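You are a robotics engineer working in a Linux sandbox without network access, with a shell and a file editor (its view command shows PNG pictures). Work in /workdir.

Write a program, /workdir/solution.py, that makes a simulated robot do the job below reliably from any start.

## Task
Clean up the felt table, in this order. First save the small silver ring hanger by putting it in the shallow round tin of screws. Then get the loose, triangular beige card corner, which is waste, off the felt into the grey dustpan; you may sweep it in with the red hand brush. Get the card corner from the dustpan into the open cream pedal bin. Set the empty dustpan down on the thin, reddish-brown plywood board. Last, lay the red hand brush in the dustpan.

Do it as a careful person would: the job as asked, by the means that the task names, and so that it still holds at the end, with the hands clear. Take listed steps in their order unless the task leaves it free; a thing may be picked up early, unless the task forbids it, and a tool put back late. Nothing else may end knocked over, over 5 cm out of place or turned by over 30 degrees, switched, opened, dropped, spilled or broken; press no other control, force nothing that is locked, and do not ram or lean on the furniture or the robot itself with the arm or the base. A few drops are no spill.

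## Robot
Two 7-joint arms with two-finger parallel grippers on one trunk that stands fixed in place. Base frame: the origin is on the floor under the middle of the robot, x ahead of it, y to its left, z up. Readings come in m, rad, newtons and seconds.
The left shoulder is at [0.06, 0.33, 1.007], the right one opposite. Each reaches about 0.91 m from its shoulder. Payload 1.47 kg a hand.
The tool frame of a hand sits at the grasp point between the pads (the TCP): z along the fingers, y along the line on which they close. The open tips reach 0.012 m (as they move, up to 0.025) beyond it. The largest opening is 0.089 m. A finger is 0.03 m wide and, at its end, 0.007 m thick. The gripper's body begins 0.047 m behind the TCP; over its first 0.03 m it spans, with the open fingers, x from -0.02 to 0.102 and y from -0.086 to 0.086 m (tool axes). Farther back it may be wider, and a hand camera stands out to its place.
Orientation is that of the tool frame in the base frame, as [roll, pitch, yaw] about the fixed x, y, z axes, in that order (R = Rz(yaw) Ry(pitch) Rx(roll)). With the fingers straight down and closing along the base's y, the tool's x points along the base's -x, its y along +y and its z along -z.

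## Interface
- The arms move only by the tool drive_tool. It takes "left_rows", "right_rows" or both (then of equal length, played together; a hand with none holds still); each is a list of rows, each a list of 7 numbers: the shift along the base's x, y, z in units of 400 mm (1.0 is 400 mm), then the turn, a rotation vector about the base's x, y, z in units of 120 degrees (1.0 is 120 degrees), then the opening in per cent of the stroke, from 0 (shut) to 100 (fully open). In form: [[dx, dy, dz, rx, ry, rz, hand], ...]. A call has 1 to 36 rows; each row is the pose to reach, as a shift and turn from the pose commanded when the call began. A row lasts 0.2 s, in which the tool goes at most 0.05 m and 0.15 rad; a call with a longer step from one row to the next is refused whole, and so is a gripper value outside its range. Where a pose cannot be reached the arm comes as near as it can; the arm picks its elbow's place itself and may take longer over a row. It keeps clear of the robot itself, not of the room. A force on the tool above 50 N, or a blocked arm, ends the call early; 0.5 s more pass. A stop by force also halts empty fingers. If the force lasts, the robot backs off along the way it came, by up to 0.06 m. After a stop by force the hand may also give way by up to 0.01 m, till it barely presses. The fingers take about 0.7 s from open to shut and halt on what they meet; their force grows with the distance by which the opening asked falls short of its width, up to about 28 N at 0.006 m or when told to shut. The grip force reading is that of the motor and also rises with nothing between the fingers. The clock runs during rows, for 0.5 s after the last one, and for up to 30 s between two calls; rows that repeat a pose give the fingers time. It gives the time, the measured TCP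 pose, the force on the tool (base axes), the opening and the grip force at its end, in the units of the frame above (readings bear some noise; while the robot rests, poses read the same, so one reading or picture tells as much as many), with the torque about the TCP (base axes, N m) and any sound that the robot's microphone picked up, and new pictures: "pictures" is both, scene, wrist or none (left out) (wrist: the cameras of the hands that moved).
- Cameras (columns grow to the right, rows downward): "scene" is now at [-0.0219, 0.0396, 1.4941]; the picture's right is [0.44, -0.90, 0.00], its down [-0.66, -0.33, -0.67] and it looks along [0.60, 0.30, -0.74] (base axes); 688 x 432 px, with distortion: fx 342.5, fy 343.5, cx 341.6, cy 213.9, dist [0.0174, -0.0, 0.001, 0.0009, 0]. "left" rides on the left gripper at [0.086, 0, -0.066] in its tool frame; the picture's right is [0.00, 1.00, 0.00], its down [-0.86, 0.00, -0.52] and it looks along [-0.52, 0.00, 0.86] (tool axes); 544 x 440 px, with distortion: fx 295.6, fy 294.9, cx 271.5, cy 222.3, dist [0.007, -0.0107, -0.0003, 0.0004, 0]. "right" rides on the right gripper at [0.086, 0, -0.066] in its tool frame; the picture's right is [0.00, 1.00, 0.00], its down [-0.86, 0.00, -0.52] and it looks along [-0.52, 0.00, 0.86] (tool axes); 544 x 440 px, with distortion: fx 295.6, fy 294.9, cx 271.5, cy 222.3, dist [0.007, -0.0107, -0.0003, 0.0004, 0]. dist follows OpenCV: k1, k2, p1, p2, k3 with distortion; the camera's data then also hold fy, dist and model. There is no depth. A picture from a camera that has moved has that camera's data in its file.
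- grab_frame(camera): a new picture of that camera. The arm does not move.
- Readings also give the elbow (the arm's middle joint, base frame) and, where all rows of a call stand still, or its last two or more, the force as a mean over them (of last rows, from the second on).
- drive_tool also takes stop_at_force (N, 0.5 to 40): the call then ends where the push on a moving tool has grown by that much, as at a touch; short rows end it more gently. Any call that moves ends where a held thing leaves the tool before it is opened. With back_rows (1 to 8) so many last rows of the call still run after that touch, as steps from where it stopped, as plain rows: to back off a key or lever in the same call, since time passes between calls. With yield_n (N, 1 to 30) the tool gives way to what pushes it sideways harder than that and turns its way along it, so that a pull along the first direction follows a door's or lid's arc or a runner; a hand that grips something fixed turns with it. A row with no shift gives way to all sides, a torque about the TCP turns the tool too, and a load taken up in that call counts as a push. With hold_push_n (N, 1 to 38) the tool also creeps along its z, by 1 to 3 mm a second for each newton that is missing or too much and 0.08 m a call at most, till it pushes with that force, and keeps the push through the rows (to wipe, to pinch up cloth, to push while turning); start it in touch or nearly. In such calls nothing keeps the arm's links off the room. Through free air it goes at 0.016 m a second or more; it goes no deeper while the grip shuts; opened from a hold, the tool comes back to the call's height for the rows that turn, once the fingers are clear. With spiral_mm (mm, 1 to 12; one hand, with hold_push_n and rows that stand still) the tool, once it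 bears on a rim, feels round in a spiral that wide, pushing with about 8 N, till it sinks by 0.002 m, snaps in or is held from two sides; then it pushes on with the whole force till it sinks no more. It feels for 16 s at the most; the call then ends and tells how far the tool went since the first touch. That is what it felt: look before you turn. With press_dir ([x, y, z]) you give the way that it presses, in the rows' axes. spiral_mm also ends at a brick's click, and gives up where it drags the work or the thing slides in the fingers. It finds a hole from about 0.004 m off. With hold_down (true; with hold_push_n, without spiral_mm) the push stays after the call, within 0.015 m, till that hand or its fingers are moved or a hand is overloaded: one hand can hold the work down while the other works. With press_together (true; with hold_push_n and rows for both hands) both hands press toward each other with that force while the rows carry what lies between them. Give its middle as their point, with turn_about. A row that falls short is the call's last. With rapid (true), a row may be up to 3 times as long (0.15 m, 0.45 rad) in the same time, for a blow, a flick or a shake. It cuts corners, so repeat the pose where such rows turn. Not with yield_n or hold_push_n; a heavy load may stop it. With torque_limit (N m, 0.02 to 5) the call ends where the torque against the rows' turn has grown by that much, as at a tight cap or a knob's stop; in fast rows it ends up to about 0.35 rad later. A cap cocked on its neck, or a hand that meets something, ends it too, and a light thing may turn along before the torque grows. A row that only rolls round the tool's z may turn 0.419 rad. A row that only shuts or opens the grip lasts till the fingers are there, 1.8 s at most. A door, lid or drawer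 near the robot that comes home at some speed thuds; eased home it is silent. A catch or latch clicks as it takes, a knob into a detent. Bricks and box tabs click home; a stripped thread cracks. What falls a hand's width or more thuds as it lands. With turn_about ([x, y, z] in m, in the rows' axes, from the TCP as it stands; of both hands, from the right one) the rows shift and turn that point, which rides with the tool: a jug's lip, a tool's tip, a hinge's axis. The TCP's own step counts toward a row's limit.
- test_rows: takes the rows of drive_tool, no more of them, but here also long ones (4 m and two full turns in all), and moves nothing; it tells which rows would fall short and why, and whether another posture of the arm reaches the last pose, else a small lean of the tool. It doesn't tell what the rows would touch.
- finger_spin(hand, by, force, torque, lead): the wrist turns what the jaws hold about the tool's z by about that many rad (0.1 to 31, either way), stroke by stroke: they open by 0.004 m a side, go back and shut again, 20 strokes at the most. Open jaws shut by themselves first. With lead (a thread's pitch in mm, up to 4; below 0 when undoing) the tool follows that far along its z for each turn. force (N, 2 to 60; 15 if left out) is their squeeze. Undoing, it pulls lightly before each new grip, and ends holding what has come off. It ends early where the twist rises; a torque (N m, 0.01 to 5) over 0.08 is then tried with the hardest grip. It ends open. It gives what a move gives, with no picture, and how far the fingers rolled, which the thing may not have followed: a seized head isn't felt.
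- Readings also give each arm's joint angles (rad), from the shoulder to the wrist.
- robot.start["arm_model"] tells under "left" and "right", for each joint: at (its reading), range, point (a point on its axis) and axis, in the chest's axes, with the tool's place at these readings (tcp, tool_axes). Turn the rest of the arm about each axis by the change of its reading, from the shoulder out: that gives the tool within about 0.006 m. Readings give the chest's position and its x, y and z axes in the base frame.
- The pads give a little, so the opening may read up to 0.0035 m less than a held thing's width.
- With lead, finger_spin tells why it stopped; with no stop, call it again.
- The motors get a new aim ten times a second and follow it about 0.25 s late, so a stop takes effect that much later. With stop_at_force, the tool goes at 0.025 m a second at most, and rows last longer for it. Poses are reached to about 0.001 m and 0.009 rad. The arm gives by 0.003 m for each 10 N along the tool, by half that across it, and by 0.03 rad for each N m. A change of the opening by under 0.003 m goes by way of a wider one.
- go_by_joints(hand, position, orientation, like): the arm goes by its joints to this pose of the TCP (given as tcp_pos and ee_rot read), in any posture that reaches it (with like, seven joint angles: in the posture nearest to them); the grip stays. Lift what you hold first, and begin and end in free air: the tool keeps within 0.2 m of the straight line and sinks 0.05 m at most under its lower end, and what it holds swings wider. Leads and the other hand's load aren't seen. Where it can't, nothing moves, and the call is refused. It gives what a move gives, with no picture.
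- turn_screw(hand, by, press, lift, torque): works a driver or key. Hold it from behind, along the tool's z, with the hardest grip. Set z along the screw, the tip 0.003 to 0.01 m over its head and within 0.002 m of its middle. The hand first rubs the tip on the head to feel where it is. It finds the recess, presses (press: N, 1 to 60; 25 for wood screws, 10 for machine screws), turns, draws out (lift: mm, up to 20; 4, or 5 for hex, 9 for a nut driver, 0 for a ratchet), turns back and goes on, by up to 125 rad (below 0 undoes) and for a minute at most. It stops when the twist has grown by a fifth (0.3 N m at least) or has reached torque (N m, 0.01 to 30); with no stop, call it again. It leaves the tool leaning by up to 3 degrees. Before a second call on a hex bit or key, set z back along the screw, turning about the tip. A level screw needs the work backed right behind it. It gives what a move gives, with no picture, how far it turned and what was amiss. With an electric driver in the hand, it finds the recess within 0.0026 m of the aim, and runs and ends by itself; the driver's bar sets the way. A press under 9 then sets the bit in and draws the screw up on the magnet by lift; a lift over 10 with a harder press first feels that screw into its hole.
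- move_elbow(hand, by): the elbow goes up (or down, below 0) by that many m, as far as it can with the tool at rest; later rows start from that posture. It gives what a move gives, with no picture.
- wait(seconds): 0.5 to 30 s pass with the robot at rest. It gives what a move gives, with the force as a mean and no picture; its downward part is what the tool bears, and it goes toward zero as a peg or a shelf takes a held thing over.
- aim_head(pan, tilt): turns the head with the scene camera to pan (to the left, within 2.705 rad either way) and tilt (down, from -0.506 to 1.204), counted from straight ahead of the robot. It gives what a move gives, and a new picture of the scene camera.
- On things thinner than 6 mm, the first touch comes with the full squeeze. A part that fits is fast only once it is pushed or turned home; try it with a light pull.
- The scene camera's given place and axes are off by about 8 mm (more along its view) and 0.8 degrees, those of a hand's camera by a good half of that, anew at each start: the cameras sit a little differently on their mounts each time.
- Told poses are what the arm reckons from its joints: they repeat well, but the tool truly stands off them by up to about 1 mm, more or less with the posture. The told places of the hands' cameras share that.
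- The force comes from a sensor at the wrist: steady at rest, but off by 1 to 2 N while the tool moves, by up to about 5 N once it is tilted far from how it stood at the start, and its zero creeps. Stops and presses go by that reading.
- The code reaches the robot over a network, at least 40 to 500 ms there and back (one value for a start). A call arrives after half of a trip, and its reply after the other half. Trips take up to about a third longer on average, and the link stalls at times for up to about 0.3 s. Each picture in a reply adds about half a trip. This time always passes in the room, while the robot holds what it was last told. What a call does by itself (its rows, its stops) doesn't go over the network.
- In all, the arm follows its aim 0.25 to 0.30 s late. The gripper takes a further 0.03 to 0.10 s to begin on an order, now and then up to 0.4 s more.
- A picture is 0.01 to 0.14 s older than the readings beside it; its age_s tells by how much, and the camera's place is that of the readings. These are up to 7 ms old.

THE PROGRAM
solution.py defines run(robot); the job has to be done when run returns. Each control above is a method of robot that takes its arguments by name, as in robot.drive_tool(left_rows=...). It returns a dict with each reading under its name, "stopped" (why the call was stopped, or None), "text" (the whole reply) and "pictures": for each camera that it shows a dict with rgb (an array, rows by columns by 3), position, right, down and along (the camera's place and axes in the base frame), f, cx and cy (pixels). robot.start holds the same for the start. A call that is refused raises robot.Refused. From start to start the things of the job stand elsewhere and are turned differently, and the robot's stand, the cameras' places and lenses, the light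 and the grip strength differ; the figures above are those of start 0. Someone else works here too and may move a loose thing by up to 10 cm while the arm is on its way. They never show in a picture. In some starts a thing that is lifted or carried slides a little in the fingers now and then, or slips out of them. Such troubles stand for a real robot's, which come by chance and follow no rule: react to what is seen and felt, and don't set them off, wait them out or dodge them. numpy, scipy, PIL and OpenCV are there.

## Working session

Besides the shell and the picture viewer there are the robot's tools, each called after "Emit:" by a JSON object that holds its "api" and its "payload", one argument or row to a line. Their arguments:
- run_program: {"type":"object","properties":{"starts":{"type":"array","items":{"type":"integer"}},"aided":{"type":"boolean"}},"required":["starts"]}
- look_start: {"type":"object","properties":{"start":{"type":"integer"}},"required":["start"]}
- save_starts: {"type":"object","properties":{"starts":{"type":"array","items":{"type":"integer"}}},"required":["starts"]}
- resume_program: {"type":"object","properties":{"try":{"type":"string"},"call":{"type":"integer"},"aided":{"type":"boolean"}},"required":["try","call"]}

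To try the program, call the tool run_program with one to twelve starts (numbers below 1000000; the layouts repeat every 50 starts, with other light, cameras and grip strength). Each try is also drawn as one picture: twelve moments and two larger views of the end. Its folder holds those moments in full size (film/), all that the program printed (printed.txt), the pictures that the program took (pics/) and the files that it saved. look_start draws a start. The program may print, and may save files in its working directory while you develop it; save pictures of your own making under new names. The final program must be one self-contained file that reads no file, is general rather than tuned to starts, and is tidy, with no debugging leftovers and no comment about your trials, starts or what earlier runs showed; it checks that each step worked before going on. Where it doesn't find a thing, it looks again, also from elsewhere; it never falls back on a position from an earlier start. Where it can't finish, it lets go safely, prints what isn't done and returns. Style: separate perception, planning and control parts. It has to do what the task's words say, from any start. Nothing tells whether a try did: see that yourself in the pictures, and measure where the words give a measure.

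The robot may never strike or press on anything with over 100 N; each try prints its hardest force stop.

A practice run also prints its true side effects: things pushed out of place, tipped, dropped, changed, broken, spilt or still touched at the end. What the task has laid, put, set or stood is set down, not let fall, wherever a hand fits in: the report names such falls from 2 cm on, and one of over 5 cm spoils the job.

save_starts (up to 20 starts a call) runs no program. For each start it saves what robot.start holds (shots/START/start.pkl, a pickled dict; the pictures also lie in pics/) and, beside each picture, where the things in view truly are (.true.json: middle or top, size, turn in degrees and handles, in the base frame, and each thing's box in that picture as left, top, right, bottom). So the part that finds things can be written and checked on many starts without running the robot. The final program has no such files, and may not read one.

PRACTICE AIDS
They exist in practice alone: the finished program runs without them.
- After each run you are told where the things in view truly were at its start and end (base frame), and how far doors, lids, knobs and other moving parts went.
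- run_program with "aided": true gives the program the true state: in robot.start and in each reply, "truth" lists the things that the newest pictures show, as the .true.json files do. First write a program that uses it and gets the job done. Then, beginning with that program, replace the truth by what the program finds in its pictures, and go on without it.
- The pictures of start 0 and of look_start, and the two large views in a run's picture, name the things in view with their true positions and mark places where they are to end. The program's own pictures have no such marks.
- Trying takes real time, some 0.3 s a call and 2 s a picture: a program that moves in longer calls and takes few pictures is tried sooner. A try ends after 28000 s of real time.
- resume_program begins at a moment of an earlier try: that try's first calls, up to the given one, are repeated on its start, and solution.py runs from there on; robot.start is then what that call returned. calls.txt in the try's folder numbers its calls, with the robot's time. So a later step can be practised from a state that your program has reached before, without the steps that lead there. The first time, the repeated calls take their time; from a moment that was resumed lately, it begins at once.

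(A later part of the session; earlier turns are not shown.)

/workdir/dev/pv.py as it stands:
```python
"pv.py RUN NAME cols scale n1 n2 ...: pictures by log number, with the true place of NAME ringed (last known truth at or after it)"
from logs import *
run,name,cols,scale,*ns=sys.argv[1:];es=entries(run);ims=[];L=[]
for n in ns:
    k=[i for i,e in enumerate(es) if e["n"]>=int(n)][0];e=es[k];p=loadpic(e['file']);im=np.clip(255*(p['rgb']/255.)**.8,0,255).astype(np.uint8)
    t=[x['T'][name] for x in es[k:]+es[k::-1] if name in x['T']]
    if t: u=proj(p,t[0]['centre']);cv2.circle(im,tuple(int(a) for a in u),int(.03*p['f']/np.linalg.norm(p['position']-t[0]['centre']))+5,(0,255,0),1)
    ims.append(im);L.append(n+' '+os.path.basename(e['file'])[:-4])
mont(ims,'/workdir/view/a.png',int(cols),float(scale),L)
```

Emit:
{"api": "run_program", "payload": {
  "starts": [35,8,1,2,3,4,5,6,7,9,11],
  "aided": true
}}

```text
start 35: the program ran to its end; ended at 223 s after 133 calls; force stops 0; side effects: none; picture: runs/025_start35/film.png
truly, at the start (base frame, m): picture hanger middle [0.489, 0.38, 0.807], turned 0.0 degrees; screw tin middle [0.562, 0.139, 0.807], turned 17.0 degrees; card corner middle [0.434, -0.118, 0.813], turned -95.0 degrees; dustpan middle [0.37, 0.288, 0.832], turned -90.0 degrees; pedal bin middle [0.387, 0.656, 0.972], turned 31.0 degrees; plywood backing board middle [0.872, 0.393, 0.802], turned -2.0 degrees; hand brush middle [0.87, 0.688, 0.839], turned -68.0 degrees
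truly, at the end (base frame, m): picture hanger middle [0.563, 0.142, 0.811], turned -29.0 degrees; screw tin middle [0.562, 0.139, 0.807], turned 17.0 degrees; dustpan middle [0.872, 0.392, 0.836], turned 178.0 degrees; pedal bin middle [0.387, 0.656, 0.972], turned 31.0 degrees; plywood backing board middle [0.872, 0.393, 0.802], turned -2.0 degrees; hand brush middle [0.771, 0.362, 0.826], turned 62.0 degrees; pedal bin lid middle [0.311, 0.783, 1.274], turned to 94.0 degrees (shut 0.0, open 94.0)
truly, parts that move: pedal turns from 0 (shut) to 6 (open) degrees: -0 at the start, -0 to -0 on the way, -0 at the end; stapler base turns from 170 (shut) to 0 (open) degrees: 0.2 at the start, 0.2 to 0.2 on the way, 0.2 at the end; stapler handle turns from 0 (shut) to 8 (open) degrees: -0 at the start, -0 to -0 on the way, -0 at the end; pedal bin lid turns from 0 (shut) to 94 (open) degrees: 94 at the start, 94 to 94 on the way, 94 at the end
relay brush direct 4.3 None 0s
The table is cleaned up.

start 8: the program ran to its end; ended at 242 s after 170 calls; force stops 0; side effects: none; picture: runs/025_start8/film.png
truly, at the start (base frame, m): picture hanger middle [0.539, 0.23, 0.807], turned 0.0 degrees; screw tin middle [0.52, -0.109, 0.807], turned -123.0 degrees; card corner middle [0.389, -0.264, 0.813], turned -59.0 degrees; dustpan middle [0.42, 0.138, 0.832], turned -90.0 degrees; pedal bin middle [0.363, 0.488, 0.972], turned -97.0 degrees; plywood backing board middle [0.825, 0.294, 0.802], turned 112.0 degrees; hand brush middle [0.689, 0.647, 0.839], turned 3.0 degrees; pedal bin lid middle [0.51, 0.469, 1.274], turned to 94.0 degrees (shut 0.0, open 94.0)
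truly, at the end (base frame, m): picture hanger middle [0.526, -0.109, 0.813], turned -29.0 degrees; screw tin middle [0.52, -0.109, 0.807], turned -123.0 degrees; dustpan middle [0.824, 0.293, 0.836], turned 111.0 degrees; pedal bin middle [0.363, 0.488, 0.972], turned -97.0 degrees; plywood backing board middle [0.825, 0.294, 0.802], turned 112.0 degrees; hand brush middle [0.763, 0.387, 0.829], turned -24.0 degrees; pedal bin lid middle [0.51, 0.469, 1.274], turned to 94.0 degrees (shut 0.0, open 94.0); pedal middle [0.214, 0.507, 0.839], turned to -0.0 degrees (shut 0.0, open 6.0)
truly, parts that move: pedal bin lid turns from 0 (shut) to 94 (open) degrees: 94 at the start, 94 to 94 on the way, 94 at the end; pedal turns from 0 (shut) to 6 (open) degrees: -0 at the start, -0 to -0 on the way, -0 at the end; stapler base turns from 170 (shut) to 0 (open) degrees: 0.2 at the start, 0.2 to 0.2 on the way, 0.2 at the end; stapler handle turns from 0 (shut) to 8 (open) degrees: -0 at the start, -0 to -0 on the way, -0 at the end
relay brush direct 4.8 None 0s
Trying again: the dustpan is not where it was.
Trying again: the dustpan is not where it was.
The table is cleaned up.

start 1: the program ran to its end; ended at 223 s after 134 calls; force stops 0; side effects: none; picture: runs/025_start1/film.png
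truly, at the start (base frame, m): picture hanger middle [0.489, 0.38, 0.807], turned 0.0 degrees; screw tin middle [0.467, 0.003, 0.807], turned -64.0 degrees; card corner middle [0.43, -0.116, 0.813], turned -42.0 degrees; dustpan middle [0.37, 0.288, 0.832], turned -90.0 degrees; pedal bin middle [0.332, 0.667, 0.972], turned -108.0 degrees; plywood backing board middle [0.7, 0.35, 0.802], turned -90.0 degrees; hand brush middle [0.822, 0.647, 0.839], turned -7.0 degrees
truly, at the end (base frame, m): picture hanger middle [0.472, 0.004, 0.812], turned -33.0 degrees; screw tin middle [0.467, 0.003, 0.807], turned -64.0 degrees; dustpan middle [0.697, 0.35, 0.836], turned 91.0 degrees; pedal bin middle [0.332, 0.667, 0.972], turned -108.0 degrees; plywood backing board middle [0.7, 0.35, 0.802], turned -90.0 degrees; hand brush middle [0.683, 0.369, 0.846], turned 46.0 degrees; pedal bin lid middle [0.472, 0.62, 1.274], turned to 94.0 degrees (shut 0.0, open 94.0)
truly, parts that move: pedal bin lid turns from 0 (shut) to 94 (open) degrees: 94 at the start, 94 to 94 on the way, 94 at the end; pedal turns from 0 (shut) to 6 (open) degrees: -0 at the start, -0 to -0 on the way, -0 at the end; stapler handle turns from 0 (shut) to 8 (open) degrees: -0 at the start, -0 to -0 on the way, -0 at the end; stapler base turns from 170 (shut) to 0 (open) degrees: 0.2 at the start, 0.2 to 0.2 on the way, 0.2 at the end
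The table is cleaned up.

start 2: the program ran to its end; ended at 177 s after 118 calls; force stops 0; side effects: none; picture: runs/025_start2/film.png
truly, at the start (base frame, m): picture hanger middle [0.489, 0.28, 0.807], turned 0.0 degrees; screw tin middle [0.471, -0.146, 0.807], turned 110.0 degrees; card corner middle [0.402, -0.036, 0.813], turned -11.0 degrees; dustpan middle [0.37, 0.187, 0.832], turned -90.0 degrees; pedal bin middle [0.34, 0.51, 0.972], turned 0.0 degrees; plywood backing board middle [0.744, 0.359, 0.802], turned 106.0 degrees; hand brush middle [0.807, 0.664, 0.839], turned -167.0 degrees; pedal bin lid middle [0.34, 0.658, 1.274], turned to 94.0 degrees (shut 0.0, open 94.0)
truly, at the end (base frame, m): picture hanger middle [0.475, -0.145, 0.813], turned -56.0 degrees; screw tin middle [0.471, -0.146, 0.807], turned 110.0 degrees; dustpan middle [0.741, 0.355, 0.836], turned 106.0 degrees; pedal bin middle [0.34, 0.51, 0.972], turned 0.0 degrees; plywood backing board middle [0.744, 0.359, 0.802], turned 106.0 degrees; hand brush middle [0.768, 0.399, 0.846], turned 166.0 degrees; pedal bin lid middle [0.34, 0.658, 1.274], turned to 94.0 degrees (shut 0.0, open 94.0)
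truly, parts that move: pedal bin lid turns from 0 (shut) to 94 (open) degrees: 94 at the start, 94 to 94 on the way, 94 at the end; pedal turns from 0 (shut) to 6 (open) degrees: -0 at the start, -0 to -0 on the way, -0 at the end; stapler base turns from 170 (shut) to 0 (open) degrees: 0.1 at the start, 0.1 to 0.1 on the way, 0.1 at the end; stapler handle turns from 0 (shut) to 8 (open) degrees: -0 at the start, -0 to -0 on the way, -0 at the end
The table is cleaned up.

start 3: the program ran to its end; ended at 244 s after 157 calls; force stops 0; side effects: none; picture: runs/025_start3/film.png
truly, at the start (base frame, m): picture hanger middle [0.489, 0.38, 0.807], turned 0.0 degrees; screw tin middle [0.533, 0.0, 0.807], turned 172.0 degrees; card corner middle [0.412, 0.019, 0.813], turned 85.0 degrees; dustpan middle [0.37, 0.288, 0.832], turned -90.0 degrees; pedal bin middle [0.325, 0.646, 0.972], turned -97.0 degrees; plywood backing board middle [0.857, 0.391, 0.802], turned 0.0 degrees; hand brush middle [0.901, 0.652, 0.839], turned -162.0 degrees
truly, at the end (base frame, m): picture hanger middle [0.538, 0.002, 0.813], turned -59.0 degrees; screw tin middle [0.533, 0.0, 0.807], turned 172.0 degrees; dustpan middle [0.855, 0.392, 0.836], turned -180.0 degrees; pedal bin middle [0.325, 0.646, 0.972], turned -97.0 degrees; plywood backing board middle [0.857, 0.391, 0.802], turned 0.0 degrees; hand brush middle [0.839, 0.371, 0.846], turned 135.0 degrees; pedal bin lid middle [0.472, 0.627, 1.274], turned to 94.0 degrees (shut 0.0, open 94.0); pedal middle [0.176, 0.665, 0.839], turned to -0.0 degrees (shut 0.0, open 6.0)
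truly, parts that move: pedal bin lid turns from 0 (shut) to 94 (open) degrees: 94 at the start, 94 to 94 on the way, 94 at the end; pedal turns from 0 (shut) to 6 (open) degrees: -0 at the start, -0 to -0 on the way, -0 at the end; stapler base turns from 170 (shut) to 0 (open) degrees: 0.2 at the start, 0.2 to 0.2 on the way, 0.2 at the end; stapler handle turns from 0 (shut) to 8 (open) degrees: -0 at the start, -0 to -0 on the way, -0 at the end
The table is cleaned up.

start 4: the program ran to its end; ended at 234 s after 154 calls; force stops 0; side effects: none; picture: runs/025_start4/film.png
truly, at the start (base frame, m): picture hanger middle [0.489, 0.28, 0.807], turned 0.0 degrees; screw tin middle [0.564, -0.029, 0.807], turned -84.0 degrees; card corner middle [0.364, -0.362, 0.813], turned -99.0 degrees; dustpan middle [0.37, 0.188, 0.832], turned -90.0 degrees; pedal bin middle [0.35, 0.583, 0.972], turned -102.0 degrees; plywood backing board middle [0.775, 0.266, 0.802], turned -6.0 degrees; hand brush middle [0.69, 0.554, 0.839], turned -10.0 degrees; pedal bin lid middle [0.495, 0.554, 1.274], turned to 94.0 degrees (shut 0.0, open 94.0)
truly, at the end (base frame, m): picture hanger middle [0.569, -0.028, 0.813], turned -31.0 degrees; screw tin middle [0.564, -0.029, 0.807], turned -84.0 degrees; dustpan middle [0.776, 0.266, 0.836], turned 174.0 degrees; pedal bin middle [0.35, 0.583, 0.972], turned -102.0 degrees; plywood backing board middle [0.775, 0.266, 0.802], turned -6.0 degrees; hand brush middle [0.759, 0.285, 0.846], turned -141.0 degrees; pedal bin lid middle [0.495, 0.554, 1.274], turned to 94.0 degrees (shut 0.0, open 94.0); pedal middle [0.203, 0.613, 0.839], turned to -0.0 degrees (shut 0.0, open 6.0)
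truly, parts that move: pedal bin lid turns from 0 (shut) to 94 (open) degrees: 94 at the start, 94 to 94 on the way, 94 at the end; pedal turns from 0 (shut) to 6 (open) degrees: -0 at the start, -0 to -0 on the way, -0 at the end; stapler base turns from 170 (shut) to 0 (open) degrees: 0.2 at the start, 0.2 to 0.2 on the way, 0.2 at the end; stapler handle turns from 0 (shut) to 8 (open) degrees: -0 at the start, -0 to -0 on the way, -0 at the end
The table is cleaned up.

start 5: the program ran to its end; ended at 198 s after 129 calls; force stops 0; side effects: none; picture: runs/025_start5/film.png
truly, at the start (base frame, m): picture hanger middle [0.489, 0.28, 0.807], turned 0.0 degrees; screw tin middle [0.557, -0.078, 0.807], turned -140.0 degrees; card corner middle [0.268, -0.184, 0.813], turned -147.0 degrees; dustpan middle [0.37, 0.188, 0.832], turned -90.0 degrees; pedal bin middle [0.323, 0.579, 0.973], turned -172.0 degrees; plywood backing board middle [0.7, 0.25, 0.802], turned -90.0 degrees; hand brush middle [0.58, 0.583, 0.839], turned 117.0 degrees; pedal bin lid middle [0.343, 0.43, 1.274], turned to 94.0 degrees (shut 0.0, open 94.0)
truly, at the end (base frame, m): picture hanger middle [0.565, -0.081, 0.813], turned -63.0 degrees; screw tin middle [0.557, -0.078, 0.807], turned -140.0 degrees; dustpan middle [0.7, 0.25, 0.836], turned 89.0 degrees; pedal bin middle [0.323, 0.579, 0.973], turned -172.0 degrees; plywood backing board middle [0.7, 0.25, 0.802], turned -90.0 degrees; hand brush middle [0.687, 0.27, 0.846], turned 45.0 degrees; pedal bin lid middle [0.343, 0.43, 1.274], turned to 94.0 degrees (shut 0.0, open 94.0)
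truly, parts that move: pedal bin lid turns from 0 (shut) to 94 (open) degrees: 94 at the start, 94 to 94 on the way, 94 at the end; stapler base turns from 170 (shut) to 0 (open) degrees: 0.2 at the start, 0.2 to 0.2 on the way, 0.2 at the end; stapler handle turns from 0 (shut) to 8 (open) degrees: -0 at the start, -0 to -0 on the way, -0 at the end; pedal turns from 0 (shut) to 6 (open) degrees: -0 at the start, -0 to -0 on the way, -0 at the end
The table is cleaned up.

start 6: the program ran to its end; ended at 224 s after 142 calls; force stops 0; side effects: none; picture: runs/025_start6/film.png
truly, at the start (base frame, m): picture hanger middle [0.489, 0.28, 0.807], turned 0.0 degrees; screw tin middle [0.472, -0.054, 0.807], turned -36.0 degrees; card corner middle [0.351, -0.064, 0.813], turned 1.0 degrees; dustpan middle [0.37, 0.188, 0.832], turned -90.0 degrees; pedal bin middle [0.312, 0.54, 0.972], turned -114.0 degrees; plywood backing board middle [0.7, 0.25, 0.802], turned -90.0 degrees; hand brush middle [0.602, 0.584, 0.839], turned -57.0 degrees; pedal bin lid middle [0.447, 0.48, 1.274], turned to 94.0 degrees (shut 0.0, open 94.0)
truly, at the end (base frame, m): picture hanger middle [0.479, -0.056, 0.813], turned -61.0 degrees; screw tin middle [0.472, -0.054, 0.807], turned -36.0 degrees; dustpan middle [0.695, 0.25, 0.836], turned 91.0 degrees; pedal bin middle [0.312, 0.54, 0.972], turned -114.0 degrees; plywood backing board middle [0.7, 0.25, 0.802], turned -90.0 degrees; hand brush middle [0.713, 0.267, 0.846], turned 136.0 degrees; pedal bin lid middle [0.447, 0.48, 1.274], turned to 94.0 degrees (shut 0.0, open 94.0)
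truly, parts that move: pedal bin lid turns from 0 (shut) to 94 (open) degrees: 94 at the start, 94 to 94 on the way, 94 at the end; stapler base turns from 170 (shut) to 0 (open) degrees: 0.2 at the start, 0.2 to 0.2 on the way, 0.2 at the end; stapler handle turns from 0 (shut) to 8 (open) degrees: -0 at the start, -0 to -0 on the way, -0 at the end; pedal turns from 0 (shut) to 6 (open) degrees: -0 at the start, -0 to -0 on the way, -0 at the end
The table is cleaned up.

start 7: the program ran to its end; ended at 204 s after 133 calls; force stops 0; side effects: none; picture: runs/025_start7/film.png
truly, at the start (base frame, m): picture hanger middle [0.489, 0.33, 0.807], turned 0.0 degrees; screw tin middle [0.543, -0.078, 0.807], turned -164.0 degrees; card corner middle [0.328, -0.113, 0.813], turned 40.0 degrees; dustpan middle [0.37, 0.238, 0.832], turned -90.0 degrees; pedal bin middle [0.351, 0.614, 0.972], turned 168.0 degrees; plywood backing board middle [0.733, 0.279, 0.802], turned -174.0 degrees; hand brush middle [0.688, 0.638, 0.839], turned -42.0 degrees; pedal bin lid middle [0.32, 0.469, 1.274], turned to 94.0 degrees (shut 0.0, open 94.0)
truly, at the end (base frame, m): picture hanger middle [0.547, -0.081, 0.813], turned -66.0 degrees; screw tin middle [0.543, -0.078, 0.807], turned -164.0 degrees; dustpan middle [0.731, 0.278, 0.836], turned -174.0 degrees; pedal bin middle [0.351, 0.614, 0.972], turned 168.0 degrees; plywood backing board middle [0.733, 0.279, 0.802], turned -174.0 degrees; hand brush middle [0.708, 0.257, 0.846], turned 141.0 degrees; pedal bin lid middle [0.32, 0.469, 1.274], turned to 94.0 degrees (shut 0.0, open 94.0)
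truly, parts that move: pedal bin lid turns from 0 (shut) to 94 (open) degrees: 94 at the start, 94 to 94 on the way, 94 at the end; stapler base turns from 170 (shut) to 0 (open) degrees: 0.2 at the start, 0.2 to 0.2 on the way, 0.2 at the end; stapler handle turns from 0 (shut) to 8 (open) degrees: -0 at the start, -0 to -0 on the way, -0 at the end; pedal turns from 0 (shut) to 6 (open) degrees: -0 at the start, -0 to -0 on the way, -0 at the end
The table is cleaned up.

start 9: the program ran to its end; ended at 241 s after 151 calls; force stops 0; side effects: none; picture: runs/025_start9/film.png
truly, at the start (base frame, m): picture hanger middle [0.545, -0.572, 0.807], turned -45.0 degrees; screw tin middle [0.308, -0.901, 0.807], turned 70.0 degrees; card corner middle [0.221, -0.779, 0.813], turned 97.0 degrees; dustpan middle [0.395, -0.553, 0.832], turned -135.0 degrees; pedal bin middle [0.569, -0.251, 0.972], turned 144.0 degrees; plywood backing board middle [0.728, -0.799, 0.802], turned 130.0 degrees; pedal bin lid middle [0.482, -0.37, 1.274], turned to 94.0 degrees (shut 0.0, open 94.0)
truly, at the end (base frame, m): picture hanger middle [0.312, -0.901, 0.811], turned -91.0 degrees; screw tin middle [0.308, -0.901, 0.807], turned 70.0 degrees; dustpan middle [0.731, -0.796, 0.836], turned 129.0 degrees; pedal bin middle [0.569, -0.251, 0.972], turned 144.0 degrees; plywood backing board middle [0.728, -0.799, 0.802], turned 130.0 degrees; hand brush middle [0.739, -0.73, 0.847], turned -123.0 degrees; pedal bin lid middle [0.482, -0.37, 1.274], turned to 94.0 degrees (shut 0.0, open 94.0)
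truly, parts that move: pedal bin lid turns from 0 (shut) to 94 (open) degrees: 94 at the start, 94 to 94 on the way, 94 at the end; stapler base turns from 170 (shut) to 0 (open) degrees: 0.2 at the start, 0.2 to 0.2 on the way, 0.2 at the end; stapler handle turns from 0 (shut) to 8 (open) degrees: -0 at the start, -0 to -0 on the way, -0 at the end; pedal turns from 0 (shut) to 6 (open) degrees: -0 at the start, -0 to -0 on the way, -0 at the end
The table is cleaned up.

start 11: the program ran to its end; ended at 247 s after 129 calls; force stops 0; side effects: none; picture: runs/025_start11/film.png
truly, at the start (base frame, m): picture hanger middle [0.489, 0.33, 0.807], turned 0.0 degrees; screw tin middle [0.536, -0.042, 0.807], turned -56.0 degrees; card corner middle [0.304, -0.009, 0.813], turned 136.0 degrees; dustpan middle [0.37, 0.238, 0.832], turned -90.0 degrees; pedal bin middle [0.364, 0.638, 0.972], turned -9.0 degrees; plywood backing board middle [0.7, 0.3, 0.802], turned -90.0 degrees; hand brush middle [0.781, 0.62, 0.839], turned -34.0 degrees
truly, at the end (base frame, m): picture hanger middle [0.542, -0.039, 0.812], turned -31.0 degrees; screw tin middle [0.536, -0.042, 0.807], turned -56.0 degrees; dustpan middle [0.699, 0.3, 0.836], turned 90.0 degrees; pedal bin middle [0.364, 0.638, 0.972], turned -9.0 degrees; plywood backing board middle [0.7, 0.3, 0.802], turned -90.0 degrees; hand brush middle [0.683, 0.326, 0.846], turned 44.0 degrees; pedal bin lid middle [0.387, 0.784, 1.274], turned to 94.0 degrees (shut 0.0, open 94.0); pedal middle [0.341, 0.49, 0.839], turned to -0.0 degrees (shut 0.0, open 6.0)
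truly, parts that move: pedal turns from 0 (shut) to 6 (open) degrees: -0 at the start, -0 to -0 on the way, -0 at the end; stapler base turns from 170 (shut) to 0 (open) degrees: 0.2 at the start, 0.2 to 0.2 on the way, 0.2 at the end; stapler handle turns from 0 (shut) to 8 (open) degrees: -0 at the start, -0 to -0 on the way, -0 at the end; pedal bin lid turns from 0 (shut) to 94 (open) degrees: 94 at the start, 94 to 94 on the way, 94 at the end
The table is cleaned up.
```

```bash
cd /workdir/dev; for s in 35 8 1 2 3 4 5 6 7 9 11; do python3 verdict.py 025_start$s; done; for s in 35 8; do awk '/===== take brush/{f=1} f' ../runs/025_start$s/log.txt | grep -v "go_by" | head -70 | cut -c1-200; echo; done
```

```text
025_start35 hang(2 3 z11 y-46 t2) card(21 -12 z37 y-13 t0) dust(0 -1 z36 y-180 t0) brus(100 34 z26 y-116 t80)
025_start8 hang(-3 5 z13 y94 t50) card(-10 -39 z37 y65 t0) dust(-1 1 z36 y-1 t0) brus(110 23 z29 y-135 t89)
025_start1 hang(1 5 z12 y31 t9) card(-20 -1 z37 y75 t0) dust(-0 -3 z36 y-179 t0) brus(19 14 z46 y-45 t0)
025_start11 hang(1 7 z12 y25 t10) card(2 -45 z37 y-126 t0) dust(-0 -1 z36 y-180 t0) brus(26 16 z46 y-46 t0)
025_start2 hang(-0 -4 z13 y-166 t33) card(32 -28 z37 y-41 t0) dust(-3 4 z36 y0 t0) brus(35 -38 z46 y60 t1)
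025_start3 hang(-5 -3 z13 y129 t29) card(5 -27 z37 y-123 t0) dust(-2 1 z36 y-180 t0) brus(16 21 z46 y-45 t0)
025_start35 hang(2 3 z11 y-46 t2) card(21 -12 z37 y-13 t0) dust(0 -1 z36 y-180 t0) brus(100 34 z26 y-116 t80)
025_start4 hang(-0 5 z13 y53 t50) card(12 -47 z37 y-92 t0) dust(1 0 z36 y-180 t0) brus(19 -17 z46 y45 t1)
025_start5 hang(-4 7 z13 y77 t50) card(-6 -64 z39 y-162 t0) dust(0 0 z36 y179 t0) brus(20 13 z46 y-44 t0)
025_start6 hang(7 2 z13 y-25 t50) card(24 -62 z37 y-97 t0) dust(-0 -5 z36 y-179 t0) brus(17 -18 z46 y45 t0)
025_start7 hang(-3 4 z13 y98 t50) card(8 -17 z37 y-4 t0) dust(2 1 z36 y0 t0) brus(25 18 z46 y-45 t1)
025_start9 hang(1 -4 z11 y-161 t2) card(-92 -14 z37 y-153 t180) dust(0 -4 z36 y-1 t0) brus(46 -48 z47 y108 t0)
025_start11 hang(1 7 z12 y25 t10) card(2 -45 z37 y-126 t0) dust(-0 -1 z36 y-180 t0) brus(26 16 z46 y-46 t0)
===== take brush None
103  174.3 drive l p[0.833 0.272 0.954] w0.0461 g0 F[ 0.2  0.2 -0.2] 
  route 3 0.03 [0.074 0.041] 0.1s
110    0.0 grab_ left
  find brush 3/1
111  186.0 drive l p[0.801 0.703 0.878] w0.0461 g0 F[-0.2 -0.1  0.4] 
112    0.0 grab_ left
  find brush 1/-4
113  189.8 drive l p[0.851 0.725 0.863] w0.0461 g0 F[-0.1  0.1  0.4] 
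114  192.6 drive l p[0.851 0.725 0.863] w0.0220 g28 F[-0.3 -0.3  0.1]  [brush (0.873, 0.689, 0.841, -61.0, 17) rel[-0.041 -0.018  0.016]]
115  194.6 drive l p[0.85  0.725 0.978] w0.0220 g28 F[-0.2 -0.2 -2.6]  [brush (0.872, 0.688, 0.956, -62.0, 17) rel[-0.041 -0.018  0.016]]
===== put brush dustpan
  route 2 0.03 [0.024 0.071] 0.4s
122    0.0 grab_ left
  find dustpan 1/0
123  206.4 drive l p[0.734 0.34  0.872] w0.0220 g28 F[ 0.2  0.6 -3.2]  [brush (0.77, 0.363, 0.856, 62.0, 89) rel[-0.038 -0.019  0.016]]
124    0.0 grab_ left
  find dustpan 3/0
125  209.6 drive l p[0.733 0.341 0.839] w0.0220 g27 F[ 0.5  0.6 -0.5] STOP stopped in row 3 (left hand): the force on the tool changed by as much as was asked; the commanded pose now li [brush (0.769,
126  211.5 drive l p[0.733 0.341 0.839] w0.0425 g0 F[-0.1  0.  -0.2]  [brush (0.771, 0.362, 0.826, 62.0, 80) rel[-0.038 -0.021  0.013]]
127  213.5 drive l p[0.732 0.342 0.946] w0.0425 g0 F[ 0.1  0.  -0.6] 
===== look brush None
128    0.0 grab_ left
  find brush** 41/-1
===== end None None
  route 2 0.03 [0.077 0.074] 0.2s
133  222.4 aim_h 
>> The table is cleaned up.

===== take brush None
100  148.1 drive l p[0.609 0.287 1.051] w0.0462 g0 F[ 0.3 -0.4 -0.2] 
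106    0.0 grab_ left
  find brush 1/-1
107  157.1 drive l p[0.652 0.59  0.878] w0.0462 g0 F[ 0.4 -0.3 -0.1] 
108    0.0 grab_ left
  find brush 1/-3
109  160.4 drive l p[0.649 0.64  0.863] w0.0462 g0 F[ 0.4 -0.2 -0.2] 
110  162.4 drive l p[0.649 0.64  0.863] w0.0221 g27 F[ 0.1 -0.4 -0.1]  [brush (0.69, 0.651, 0.84, 12.0, 17) rel[0.041 0.018 0.017]]
111  164.6 drive l p[0.682 0.578 0.979] w0.0221 g27 F[ 0.   0.1 -2.3]  [brush (0.723, 0.589, 0.957, 11.0, 17) rel[0.04  0.018 0.017]]
===== put brush dustpan
  route 2 0.03 [0.051 0.032] 0.2s
116    0.0 grab_ left
  find dustpan NO
117  171.0 aim_h 
  find dustpan NO
118  173.1 drive l p[0.723 0.402 0.872] w0.0221 g27 F[-0.1 -0.5 -2.7]  [brush (0.761, 0.379, 0.855, -5.0, 89) rel[0.041 0.018 0.017]]
119    0.0 grab_ left
  find dustpan NO
120  174.3 aim_h 
  find dustpan NO
121  176.7 drive l p[0.73  0.331 0.947] w0.0221 g26 F[ 0.2 -0.3 -2.5]  [brush (0.768, 0.307, 0.93, -5.0, 89) rel[0.041 0.018 0.017]]
>> Trying again: the dustpan is not where it was.
===== look dustpan None
122    0.0 grab_ left
  find dustpan NO
123  178.0 aim_h 
  find dustpan NO
===== put brush None
127  184.2 drive l p[0.478 0.143 0.865] w0.0221 g26 F[ 0.1 -0.3 -2.5]  [brush (0.519, 0.125, 0.848, 4.0, 89) rel[0.041 0.018 0.017]]
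128  185.7 drive l p[0.477 0.142 0.855] w0.0221 g27 F[ 0.1 -0.5 -2.5] STOP stopped in row 2 (left hand): the force on the tool changed by as much as was asked; the commanded pose now li [brush (0.518,
129  187.9 drive l p[0.478 0.143 0.856] w0.0425 g0 F[ 0.  -0.4 -0.2]  [brush (0.515, 0.125, 0.818, 4.0, 90) rel[0.037 0.017 0.038]]
130  189.5 drive l p[0.477 0.144 0.94 ] w0.0425 g0 F[-0.1 -0.4 -0.4] 
  vantage [0.824 0.295 0.8  ] 0.48 left 0.3s
131  190.8 drive l p[0.478 0.144 0.94 ] w0.0887 g0 F[-0.2 -0.5 -0.4] 
134    0.0 grab_ left
  find brush** 42/-1
  find dustpan 2/-0
  transfer left c1.5 g0.8 x0.03 lean 15 roll 0 1.2s
===== take brush None
135  196.7 drive l p[0.633 0.27  1.137] w0.0860 g0 F[ 0.1 -0.4  0. ] 
137    0.0 grab_ left
  find brush** 42/-2
138  199.9 drive l p[0.545 0.117 0.865] w0.0860 g0 F[ 0.  -0.1 -0.1] 
139    0.0 grab_ left
  find brush** 43/-1
140  202.6 drive l p[0.544 0.116 0.826] w0.0860 g0 F[ 0.  -0.5  0.1] 
141  205.2 drive l p[0.544 0.116 0.826] w0.0612 g27 F[ 0.7 -0.4  0.2]  [brush (0.515, 0.122, 0.818, 4.0, 91) rel[-0.03  -0.008  0.   ]]
142  207.0 drive l p[0.544 0.116 0.94 ] w0.0612 g27 F[ 0.1 -0.7 -2.8]  [brush (0.515, 0.122, 0.932, 4.0, 91) rel[-0.029 -0.008  0.   ]]
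===== put brush dustpan
  route 2 0.03 [0.069 0.035] 0.2s
147    0.0 grab_ left [brush (0.766, 0.372, 0.94, -8.0, 91)]
  find dustpan NO
148  213.2 aim_h  [brush (0.766, 0.37, 0.94, -8.0, 91)]
  find dustpan NO
149  214.4 drive l p[0.793 0.358 0.947] w0.0615 g28 F[ 0.1 -0.6 -2.8] 
>> Trying again: the dustpan is not where it was.
===== look dustpan None
150    0.0 grab_ left
  find dustpan NO
151  215.7 aim_h 
  find dustpan 3/-1
===== put brush dustpan
153    0.0 grab_ left
  find dustpan NO
154  218.6 aim_h 
  find dustpan NO
155  220.8 drive l p[0.785 0.369 0.871] w0.0615 g27 F[-0.2 -0.4 -2.5]  [brush (0.763, 0.388, 0.864, -24.0, 91) rel[-0.029 -0.008 -0.   ]]
156    0.0 grab_ left
  find dustpan NO
```

```bash
cd /workdir/dev; python3 pv.py 025_start8 dustpan 3 0.75 116 117 119 120 122 123 147 148 151
```

```text
(no output)
```

View /workdir/view/a.png

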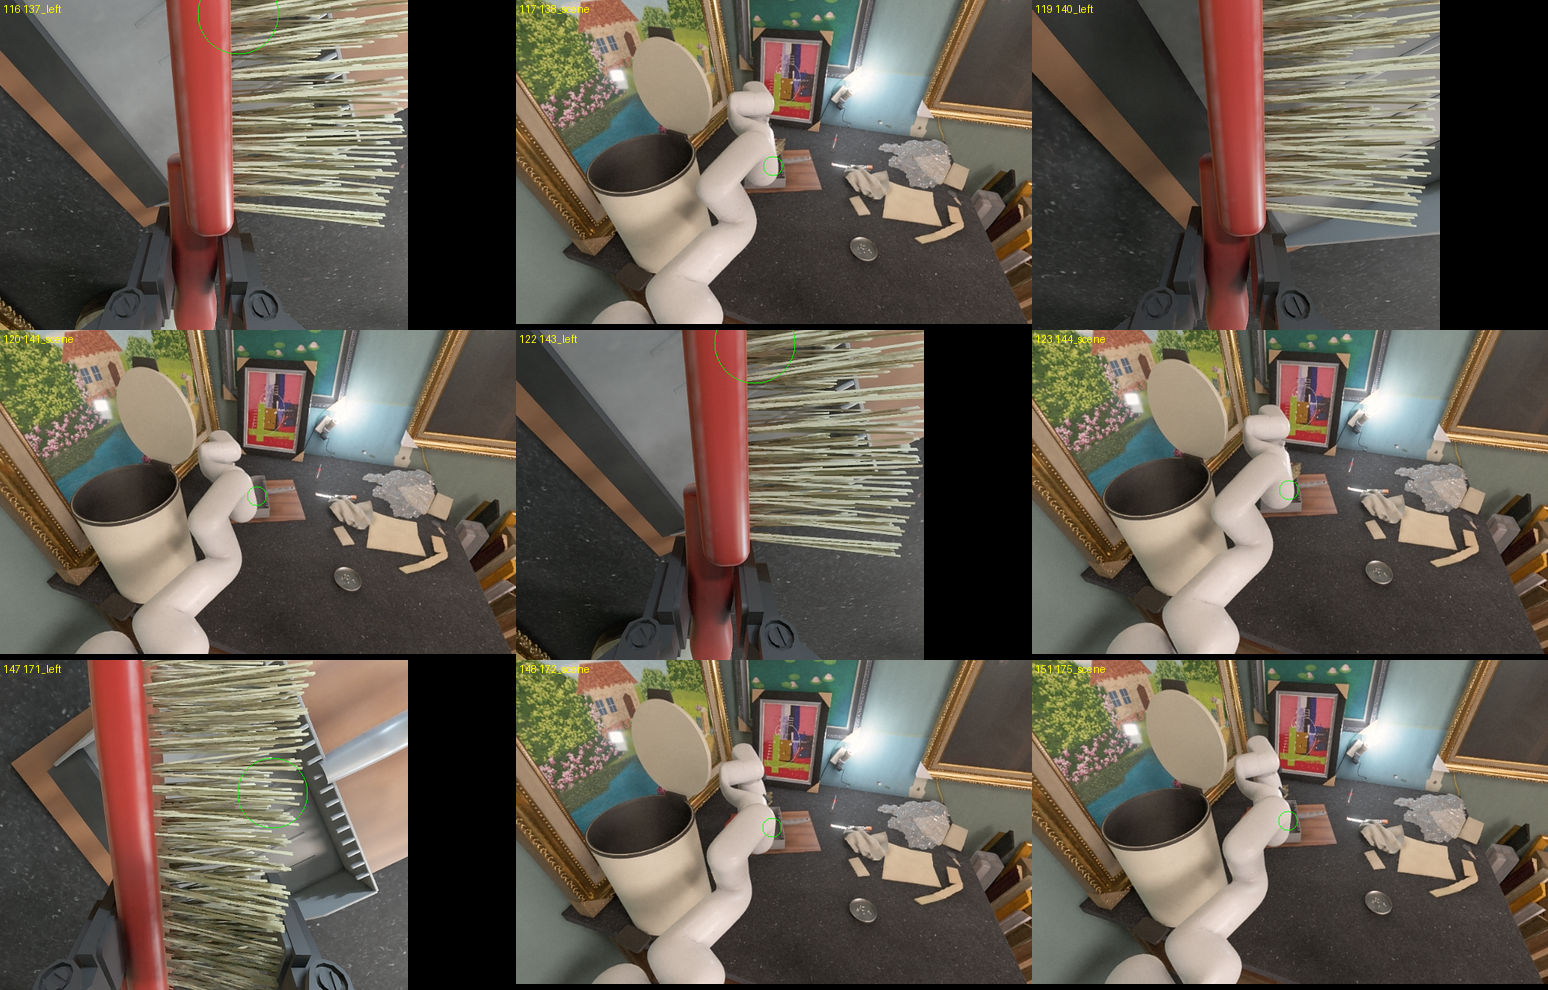

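```bash
cd /workdir/dev; cat src/30_view.py | sed -n 27,273p
```

```text
def blur(image, sigma):
    return cv2.GaussianBlur(np.asarray(image, np.float32), (0, 0), sigma)


def grow(mask, by):
    """Dilate a mask by so many pixels, or erode it if that is below zero."""
    disc = cv2.getStructuringElement(cv2.MORPH_ELLIPSE, (2 * abs(by) + 1,) * 2)
    return (cv2.dilate if by > 0 else cv2.erode)(mask.astype(np.uint8), disc) > 0


ANY = (-9, -8, 8, 9)
# For each colour, the bounds (none, full, full, none) on brightness, red, yellow and red less yellow.
COLOURS = {
    "felt": ((-9, -8, .25, .5), (-.16, -.1, .06, .12), (-.3, -.2, .07, .14), ANY),
    "dark": ((-9, -8, .3, .6), (-.2, -.12, .1, .18), (-.3, -.2, .15, .25), ANY),
    "grey": ((-.05, .25, 8, 9), (-.13, -.07, .04, .09), (-.2, -.12, .03, .08), ANY),
    "steel": ((.05, .35, 8, 9), (-.17, -.12, .04, .09), (-.12, -.06, .11, .17), ANY),
    "cream": ((.45, .8, 8, 9), (-.12, -.07, .06, .1), (-.01, .03, .15, .21), ANY),
    "wood": ((-.4, -.1, 8, 9), (.05, .13, .48, .6), (-.1, -.03, .42, .5), (-.03, .02, .22, .32)),
    "sheen": ((1.0, 1.3, 8, 9), (-.04, 0, .2, .3), (-.2, -.12, .05, .12), (-.03, 0, .22, .32)),
    "card": ((-.5, -.1, 1.3, 1.5), (.05, .1, .2, .26), (.1, .16, .36, .45), (-.26, -.19, -.05, -.01)),
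    "red": (ANY, (.35, .6, 8, 9), ANY, (.25, .42, 8, 9)),
    "bristle": ((-.5, .1, 8, 9), (-.03, .01, .15, .3), (.07, .13, .36, .45), (-9, -8, -.09, -.04)),
    "gold": (ANY, (.03, .1, .5, .6), (.4, .5, 8, 9), (-9, -8, -.15, -.08)),
}


def edge_field(image, faint):
    """The direction of the edges in an image as two rasters; edges fainter than a level count less."""
    gx, gy = (cv2.Sobel(blur(image, 0.8), cv2.CV_32F, k, 1 - k) / 8 for k in (0, 1))
    strength = gx * gx + gy * gy + faint ** 2
    return (gx * gx - gy * gy) / strength, 2 * gx * gy / strength


def paint(image, outline, value):
    if outline is not None:
        cv2.fillConvexPoly(image, cv2.convexHull(np.round(outline * 8).astype(np.int32)), value, shift=3)


class View:
    """One picture without its lens distortion, the camera's place, and what the robot leaves in sight."""

    NEAR = 0.03

    def __init__(self, camera, picture, cameras, robot_balls, things=(), carried=()):
        self.camera, self.cameras = camera, cameras
        axes = np.stack([picture[k] for k in ("right", "down", "along")], 1)
        self.told = Pose(np.array(picture["position"]), Rotation.from_matrix(axes).as_matrix())
        self.focal = np.array([picture["f"], picture.get("fy", picture["f"])])
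        self.centre = np.array([picture["cx"], picture["cy"]])
        self.size = picture["rgb"].shape[:2]
        lens = np.vstack([np.column_stack([np.diag(self.focal), self.centre]), UP])
        dist = np.array(picture.get("dist", np.zeros(5)), float)
        self.rgb, framed = (cv2.undistort(np.ascontiguousarray(image), lens, dist)
                            for image in (picture["rgb"], np.ones(self.size, np.float32)))
        self.free = grow(framed > 0.99, -1) & ~self.cover(*robot_balls) & ~self.shadow(carried, 0, 0.008)
        self.close = self.told.p[2] < TABLE + 0.33 or any(
            shape is BIN and norm((pose.p - self.told.p)[:2]) < 0.28 for shape, pose in things)
        self.colour = self.against_felt(self.free & ~self.shadow(things, 0))
        self.likenesses = {}

    @property
    def pose(self):
        return self.told @ self.cameras.offset[self.camera]

    def pixels(self, local):
        """Pixels of points given in the camera's frame; those behind it lie far outside."""
        return np.clip(local[..., :2] / np.maximum(local[..., 2:], 1e-4), -50, 50) * self.focal + self.centre

    def project(self, points):
        return self.pixels(self.pose.local(points))

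    def outline(self, local):
        """The pixels that span a convex body given in the camera's frame; None if it lies behind."""
        ahead = local[:, 2] > self.NEAR
        if ahead.all():
            return self.pixels(local)
        if not ahead.any():
            return None
        front, back = local[ahead][:, None], local[~ahead][None]
        cuts = front + (back - front) * (front[..., 2:] - self.NEAR) / (front[..., 2:] - back[..., 2:])
        return self.pixels(np.vstack([local[ahead], cuts.reshape(-1, 3)]))

    def on_plane(self, pixels, z):
        flat = (np.asarray(pixels, float) - self.centre) / self.focal
        return meet_plane(self.pose, np.column_stack([flat, np.ones(len(flat))]), z)

    def cover(self, centres, radii):
        """The mask of the pixels that balls cover."""
        mask = np.zeros(self.size, np.uint8)
        for centre, radius in zip(self.pose.local(centres), radii):
            if norm(centre) > 1.2 * radius:
                side = unit(np.cross(centre, [0.01, 1.0, 0.0]))
                axes = np.stack([side, np.cross(unit(centre), side), unit(centre)])
                wide = radius / np.sqrt(1 - (radius / norm(centre)) ** 2)
                paint(mask, self.outline(centre + ring(wide, 0, 12) @ axes), 1)
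        return mask > 0

    def shadow(self, things, above, margin=0.005):
        """The mask of the pixels taken up by those parts of some things that reach above a height."""
        mask = np.zeros(self.size, np.uint8)
        for shape, pose in things:
            for part in shape.parts:
                points = pose.place(part.points)
                if points[:, 2].max() > above:
                    swollen = part.points + margin * np.sign(part.points - part.points.mean(0))
                    paint(mask, self.outline(self.pose.local(pose.place(swollen))), 1)
        return mask > 0

    def sample(self, image, points):
        """The values of an image at a raster of points, and zero where these are out of sight."""
        uv = self.project(points).astype(np.float32)
        return cv2.remap(np.asarray(image, np.float32), uv[..., 0], uv[..., 1], cv2.INTER_LINEAR)

    def against_felt(self, bare):
        """Logarithms of brightness, red over green and green over blue, all taken from the felt's."""
        r, g, b = np.moveaxis(np.log(blur(self.rgb, 0.6) + 5), 2, 0)
        colour = np.stack([(r + 2 * g + b) / 4, blur(r - g, 0.7), blur(g - b, 0.7)])
        rows, cols = (a.ravel() for a in np.mgrid[0:self.size[0]:6, 0:self.size[1]:6])
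        spots = self.on_plane(np.stack([cols, rows], 1), TABLE)
        near = bare[rows, cols] & (spots[:, 0] > 0.15) & (norm(spots[:, :2]) < 1.2)
        values = colour[:, rows, cols].T
        usual, leeway = self.cameras.felt.get(self.camera, np.array([np.log(52), 0.03, 0.03])), 0.07
        if self.camera not in self.cameras.felt:
            leeway = 0.22
        values = values[near & (abs(values[:, 1:] - usual[1:]).max(1) < leeway) & (abs(values[:, 0] - usual[0]) < 0.8)]
        if len(values) >= 80:
            darkest = values[values[:, 0] <= np.percentile(values[:, 0], 40)]
            off = abs(values - np.median(darkest, 0)) / (0.5, 0.06, 0.06)
            usual = np.median(values[off.max(1) <= max(1, off.max(1).min())], 0)
            self.cameras.felt.setdefault(self.camera, usual)
        return colour - usual.astype(np.float32)[:, None, None]

    def likeness(self, colour):
        """How much each pixel looks like a named colour, from 0 to 1."""
        if colour not in self.likenesses:
            self.likenesses[colour] = (self.standing_out() if colour == "mirror" else
                                       np.maximum(self.within("wood"), self.within("sheen")) if colour == "wood" else
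                                       self.within(colour))
        return self.likenesses[colour]

    def within(self, colour):
        light, red, yellow = self.colour
        ramps = [np.minimum((value - a) / (b - a), (d - value) / (d - c))
                 for value, (a, b, c, d) in zip((light, red, yellow, red - yellow), COLOURS[colour])]
        glare = 0.8 * (colour in ("cream", "steel", "grey", "sheen")) * (self.rgb.min(2) > 235)
        return np.clip(np.minimum.reduce(ramps), glare, 1).astype(np.float32)

    def standing_out(self):
        """How much each pixel differs from what lies round it; a shadow on the felt does not count."""
        size = 2 * int(0.03 * self.focal[0] / max(self.pose.p[2] - TABLE, 0.12)) + 1
        light, red = self.colour[:2]
        usual_light, usual_red = (
            (cv2.medianBlur(np.clip(128 + gain * value, 0, 255).astype(np.uint8), size) - np.float32(127.5)) / gain
            for value, gain in ((light, 50), (red, 100)))
        contrast = np.maximum(light - usual_light, (usual_light - light) * (usual_light > 0.4))
        contrast = np.maximum(contrast, 1.5 * (usual_red - red))
        return np.clip((contrast - 0.1) / 0.25, 0, 1) * np.clip((0.2 - red) / 0.08, 0, 1)

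    @cached_property
    def edges(self):
        return edge_field(self.colour[0], 0.015)

    @cached_property
    def felt(self):
        """The mask of what looks like felt, with its speckles."""
        return cv2.medianBlur(self.likeness("felt"), 5) > 0.2


def meet_plane(camera, rays, z):
    world = rays @ camera.R.T
    return camera.p + world * ((z - camera.p[2]) / np.minimum(world[:, 2], -1e-3))[:, None]


class Cameras:
    """Finds how each camera truly sits, by making all pictures agree on the felt's speckles."""

    CAMERAS = ("scene", "left", "right")
    SPREAD = np.array([[.006, .006, .010, .010, .010, .010]] + [[.003, .003, .005, .005, .005, .005]] * 2)
    GRID = Grid((0.0, -1.2), (1.3, 1.2), 0.002)
    PATCH, SEARCH = 22, 26

    def __init__(self):
        self.errors = np.zeros((3, 6))
        self.offset = self.offsets(self.errors)
        self.felt, self.maps, self.ties, self.tied = {}, [], [], []

    def offsets(self, errors):
        return {camera: Pose(e[:3], Rotation.from_rotvec(e[3:]).as_matrix())
                for camera, e in zip(self.CAMERAS, errors)}

    def speckles(self, view):
        """The fine pattern of the felt, seen from above, and where it is in plain sight."""
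        points = self.GRID.points(TABLE)
        light = view.sample(view.colour[0], points)
        pattern = np.clip(blur(light, 0.9) - blur(light, 3.5), -0.12, 0.12)
        near = norm(points - view.pose.p) < 1.35
        plain = (view.sample(grow(view.free & ~grow(grow(~view.felt, -3), 4), -2), points) > 0.99) & near
        return pattern * plain, plain

    def add(self, view):
        """Tie a picture to the earlier ones and solve for the mounts again, unless its kind is well tied."""
        kind = (view.camera, view.pose.p[2] < TABLE + 0.3)
        if self.tied.count(kind) >= (4 if view.camera == "scene" else 2):
            return
        pattern, plain = self.speckles(view)
        entry, ties = (view, view.pose, pattern, plain), len(self.ties)
        shared = [np.count_nonzero(plain & other[3]) for other in self.maps]
        for k in np.argsort(shared)[::-1][:4]:
            self.tie(entry, self.maps[k])
        if len(self.ties) > ties or len(self.maps) < 5:
            self.maps.append(entry)
            self.tied.append(kind)
        if len(self.ties) > ties:
            solved = least_squares(self.misfit, (self.errors / self.SPREAD).ravel(), max_nfev=15)
            self.errors = solved.x.reshape(3, 6) * self.SPREAD
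            self.offset = self.offsets(self.errors)

    def tie(self, first, second):
        half, reach = self.PATCH, self.PATCH + self.SEARCH
        share = cv2.blur((first[3] & second[3]).astype(np.float32), (2 * half + 1,) * 2)
        rows, cols = np.nonzero(share[reach:-reach:half, reach:-reach:half] > 0.8)
        pairs = []
        for k in np.unique(np.linspace(0, len(rows) - 1, min(len(rows), 70)).astype(int)):
            row, col = reach + rows[k] * half, reach + cols[k] * half
            patch = first[2][row - half:row + half + 1, col - half:col + half + 1]
            field = second[2][row - reach:row + reach + 1, col - reach:col + reach + 1]
            score = cv2.matchTemplate(field, patch, cv2.TM_CCORR_NORMED)
            r, c = np.unravel_index(score.argmax(), score.shape)
            if 0 < r < len(score) - 1 and 0 < c < len(score) - 1 and score[r, c] > 5 * score.std():
                dr, dc = (0.5 * (a - b) / (a + b - 2 * score[r, c]) for a, b in (
                    (score[r - 1, c], score[r + 1, c]), (score[r, c - 1], score[r, c + 1])))
                pairs.append((row, col, row + r + dr - self.SEARCH, col + c + dc - self.SEARCH))
        if len(pairs) >= 4:
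            pairs = np.array(pairs)
            self.ties.append([(view, pose.local(self.GRID.point(*pairs[:, k:k + 2].T, TABLE)))
                              for k, (view, pose, _, _) in ((0, first), (2, second))])

    def misfit(self, scaled):
        offset = self.offsets(scaled.reshape(3, 6) * self.SPREAD)
        parts = [scaled]
        for tie in self.ties:
            a, b = (meet_plane(view.told @ offset[view.camera], rays, TABLE) for view, rays in tie)
            gap = (a - b)[:, :2].ravel() / 0.003
            parts.append(gap / (1 + gap ** 2) ** 0.3 * min(1.0, np.sqrt(15 / len(a))))
        return np.concatenate(parts)
```

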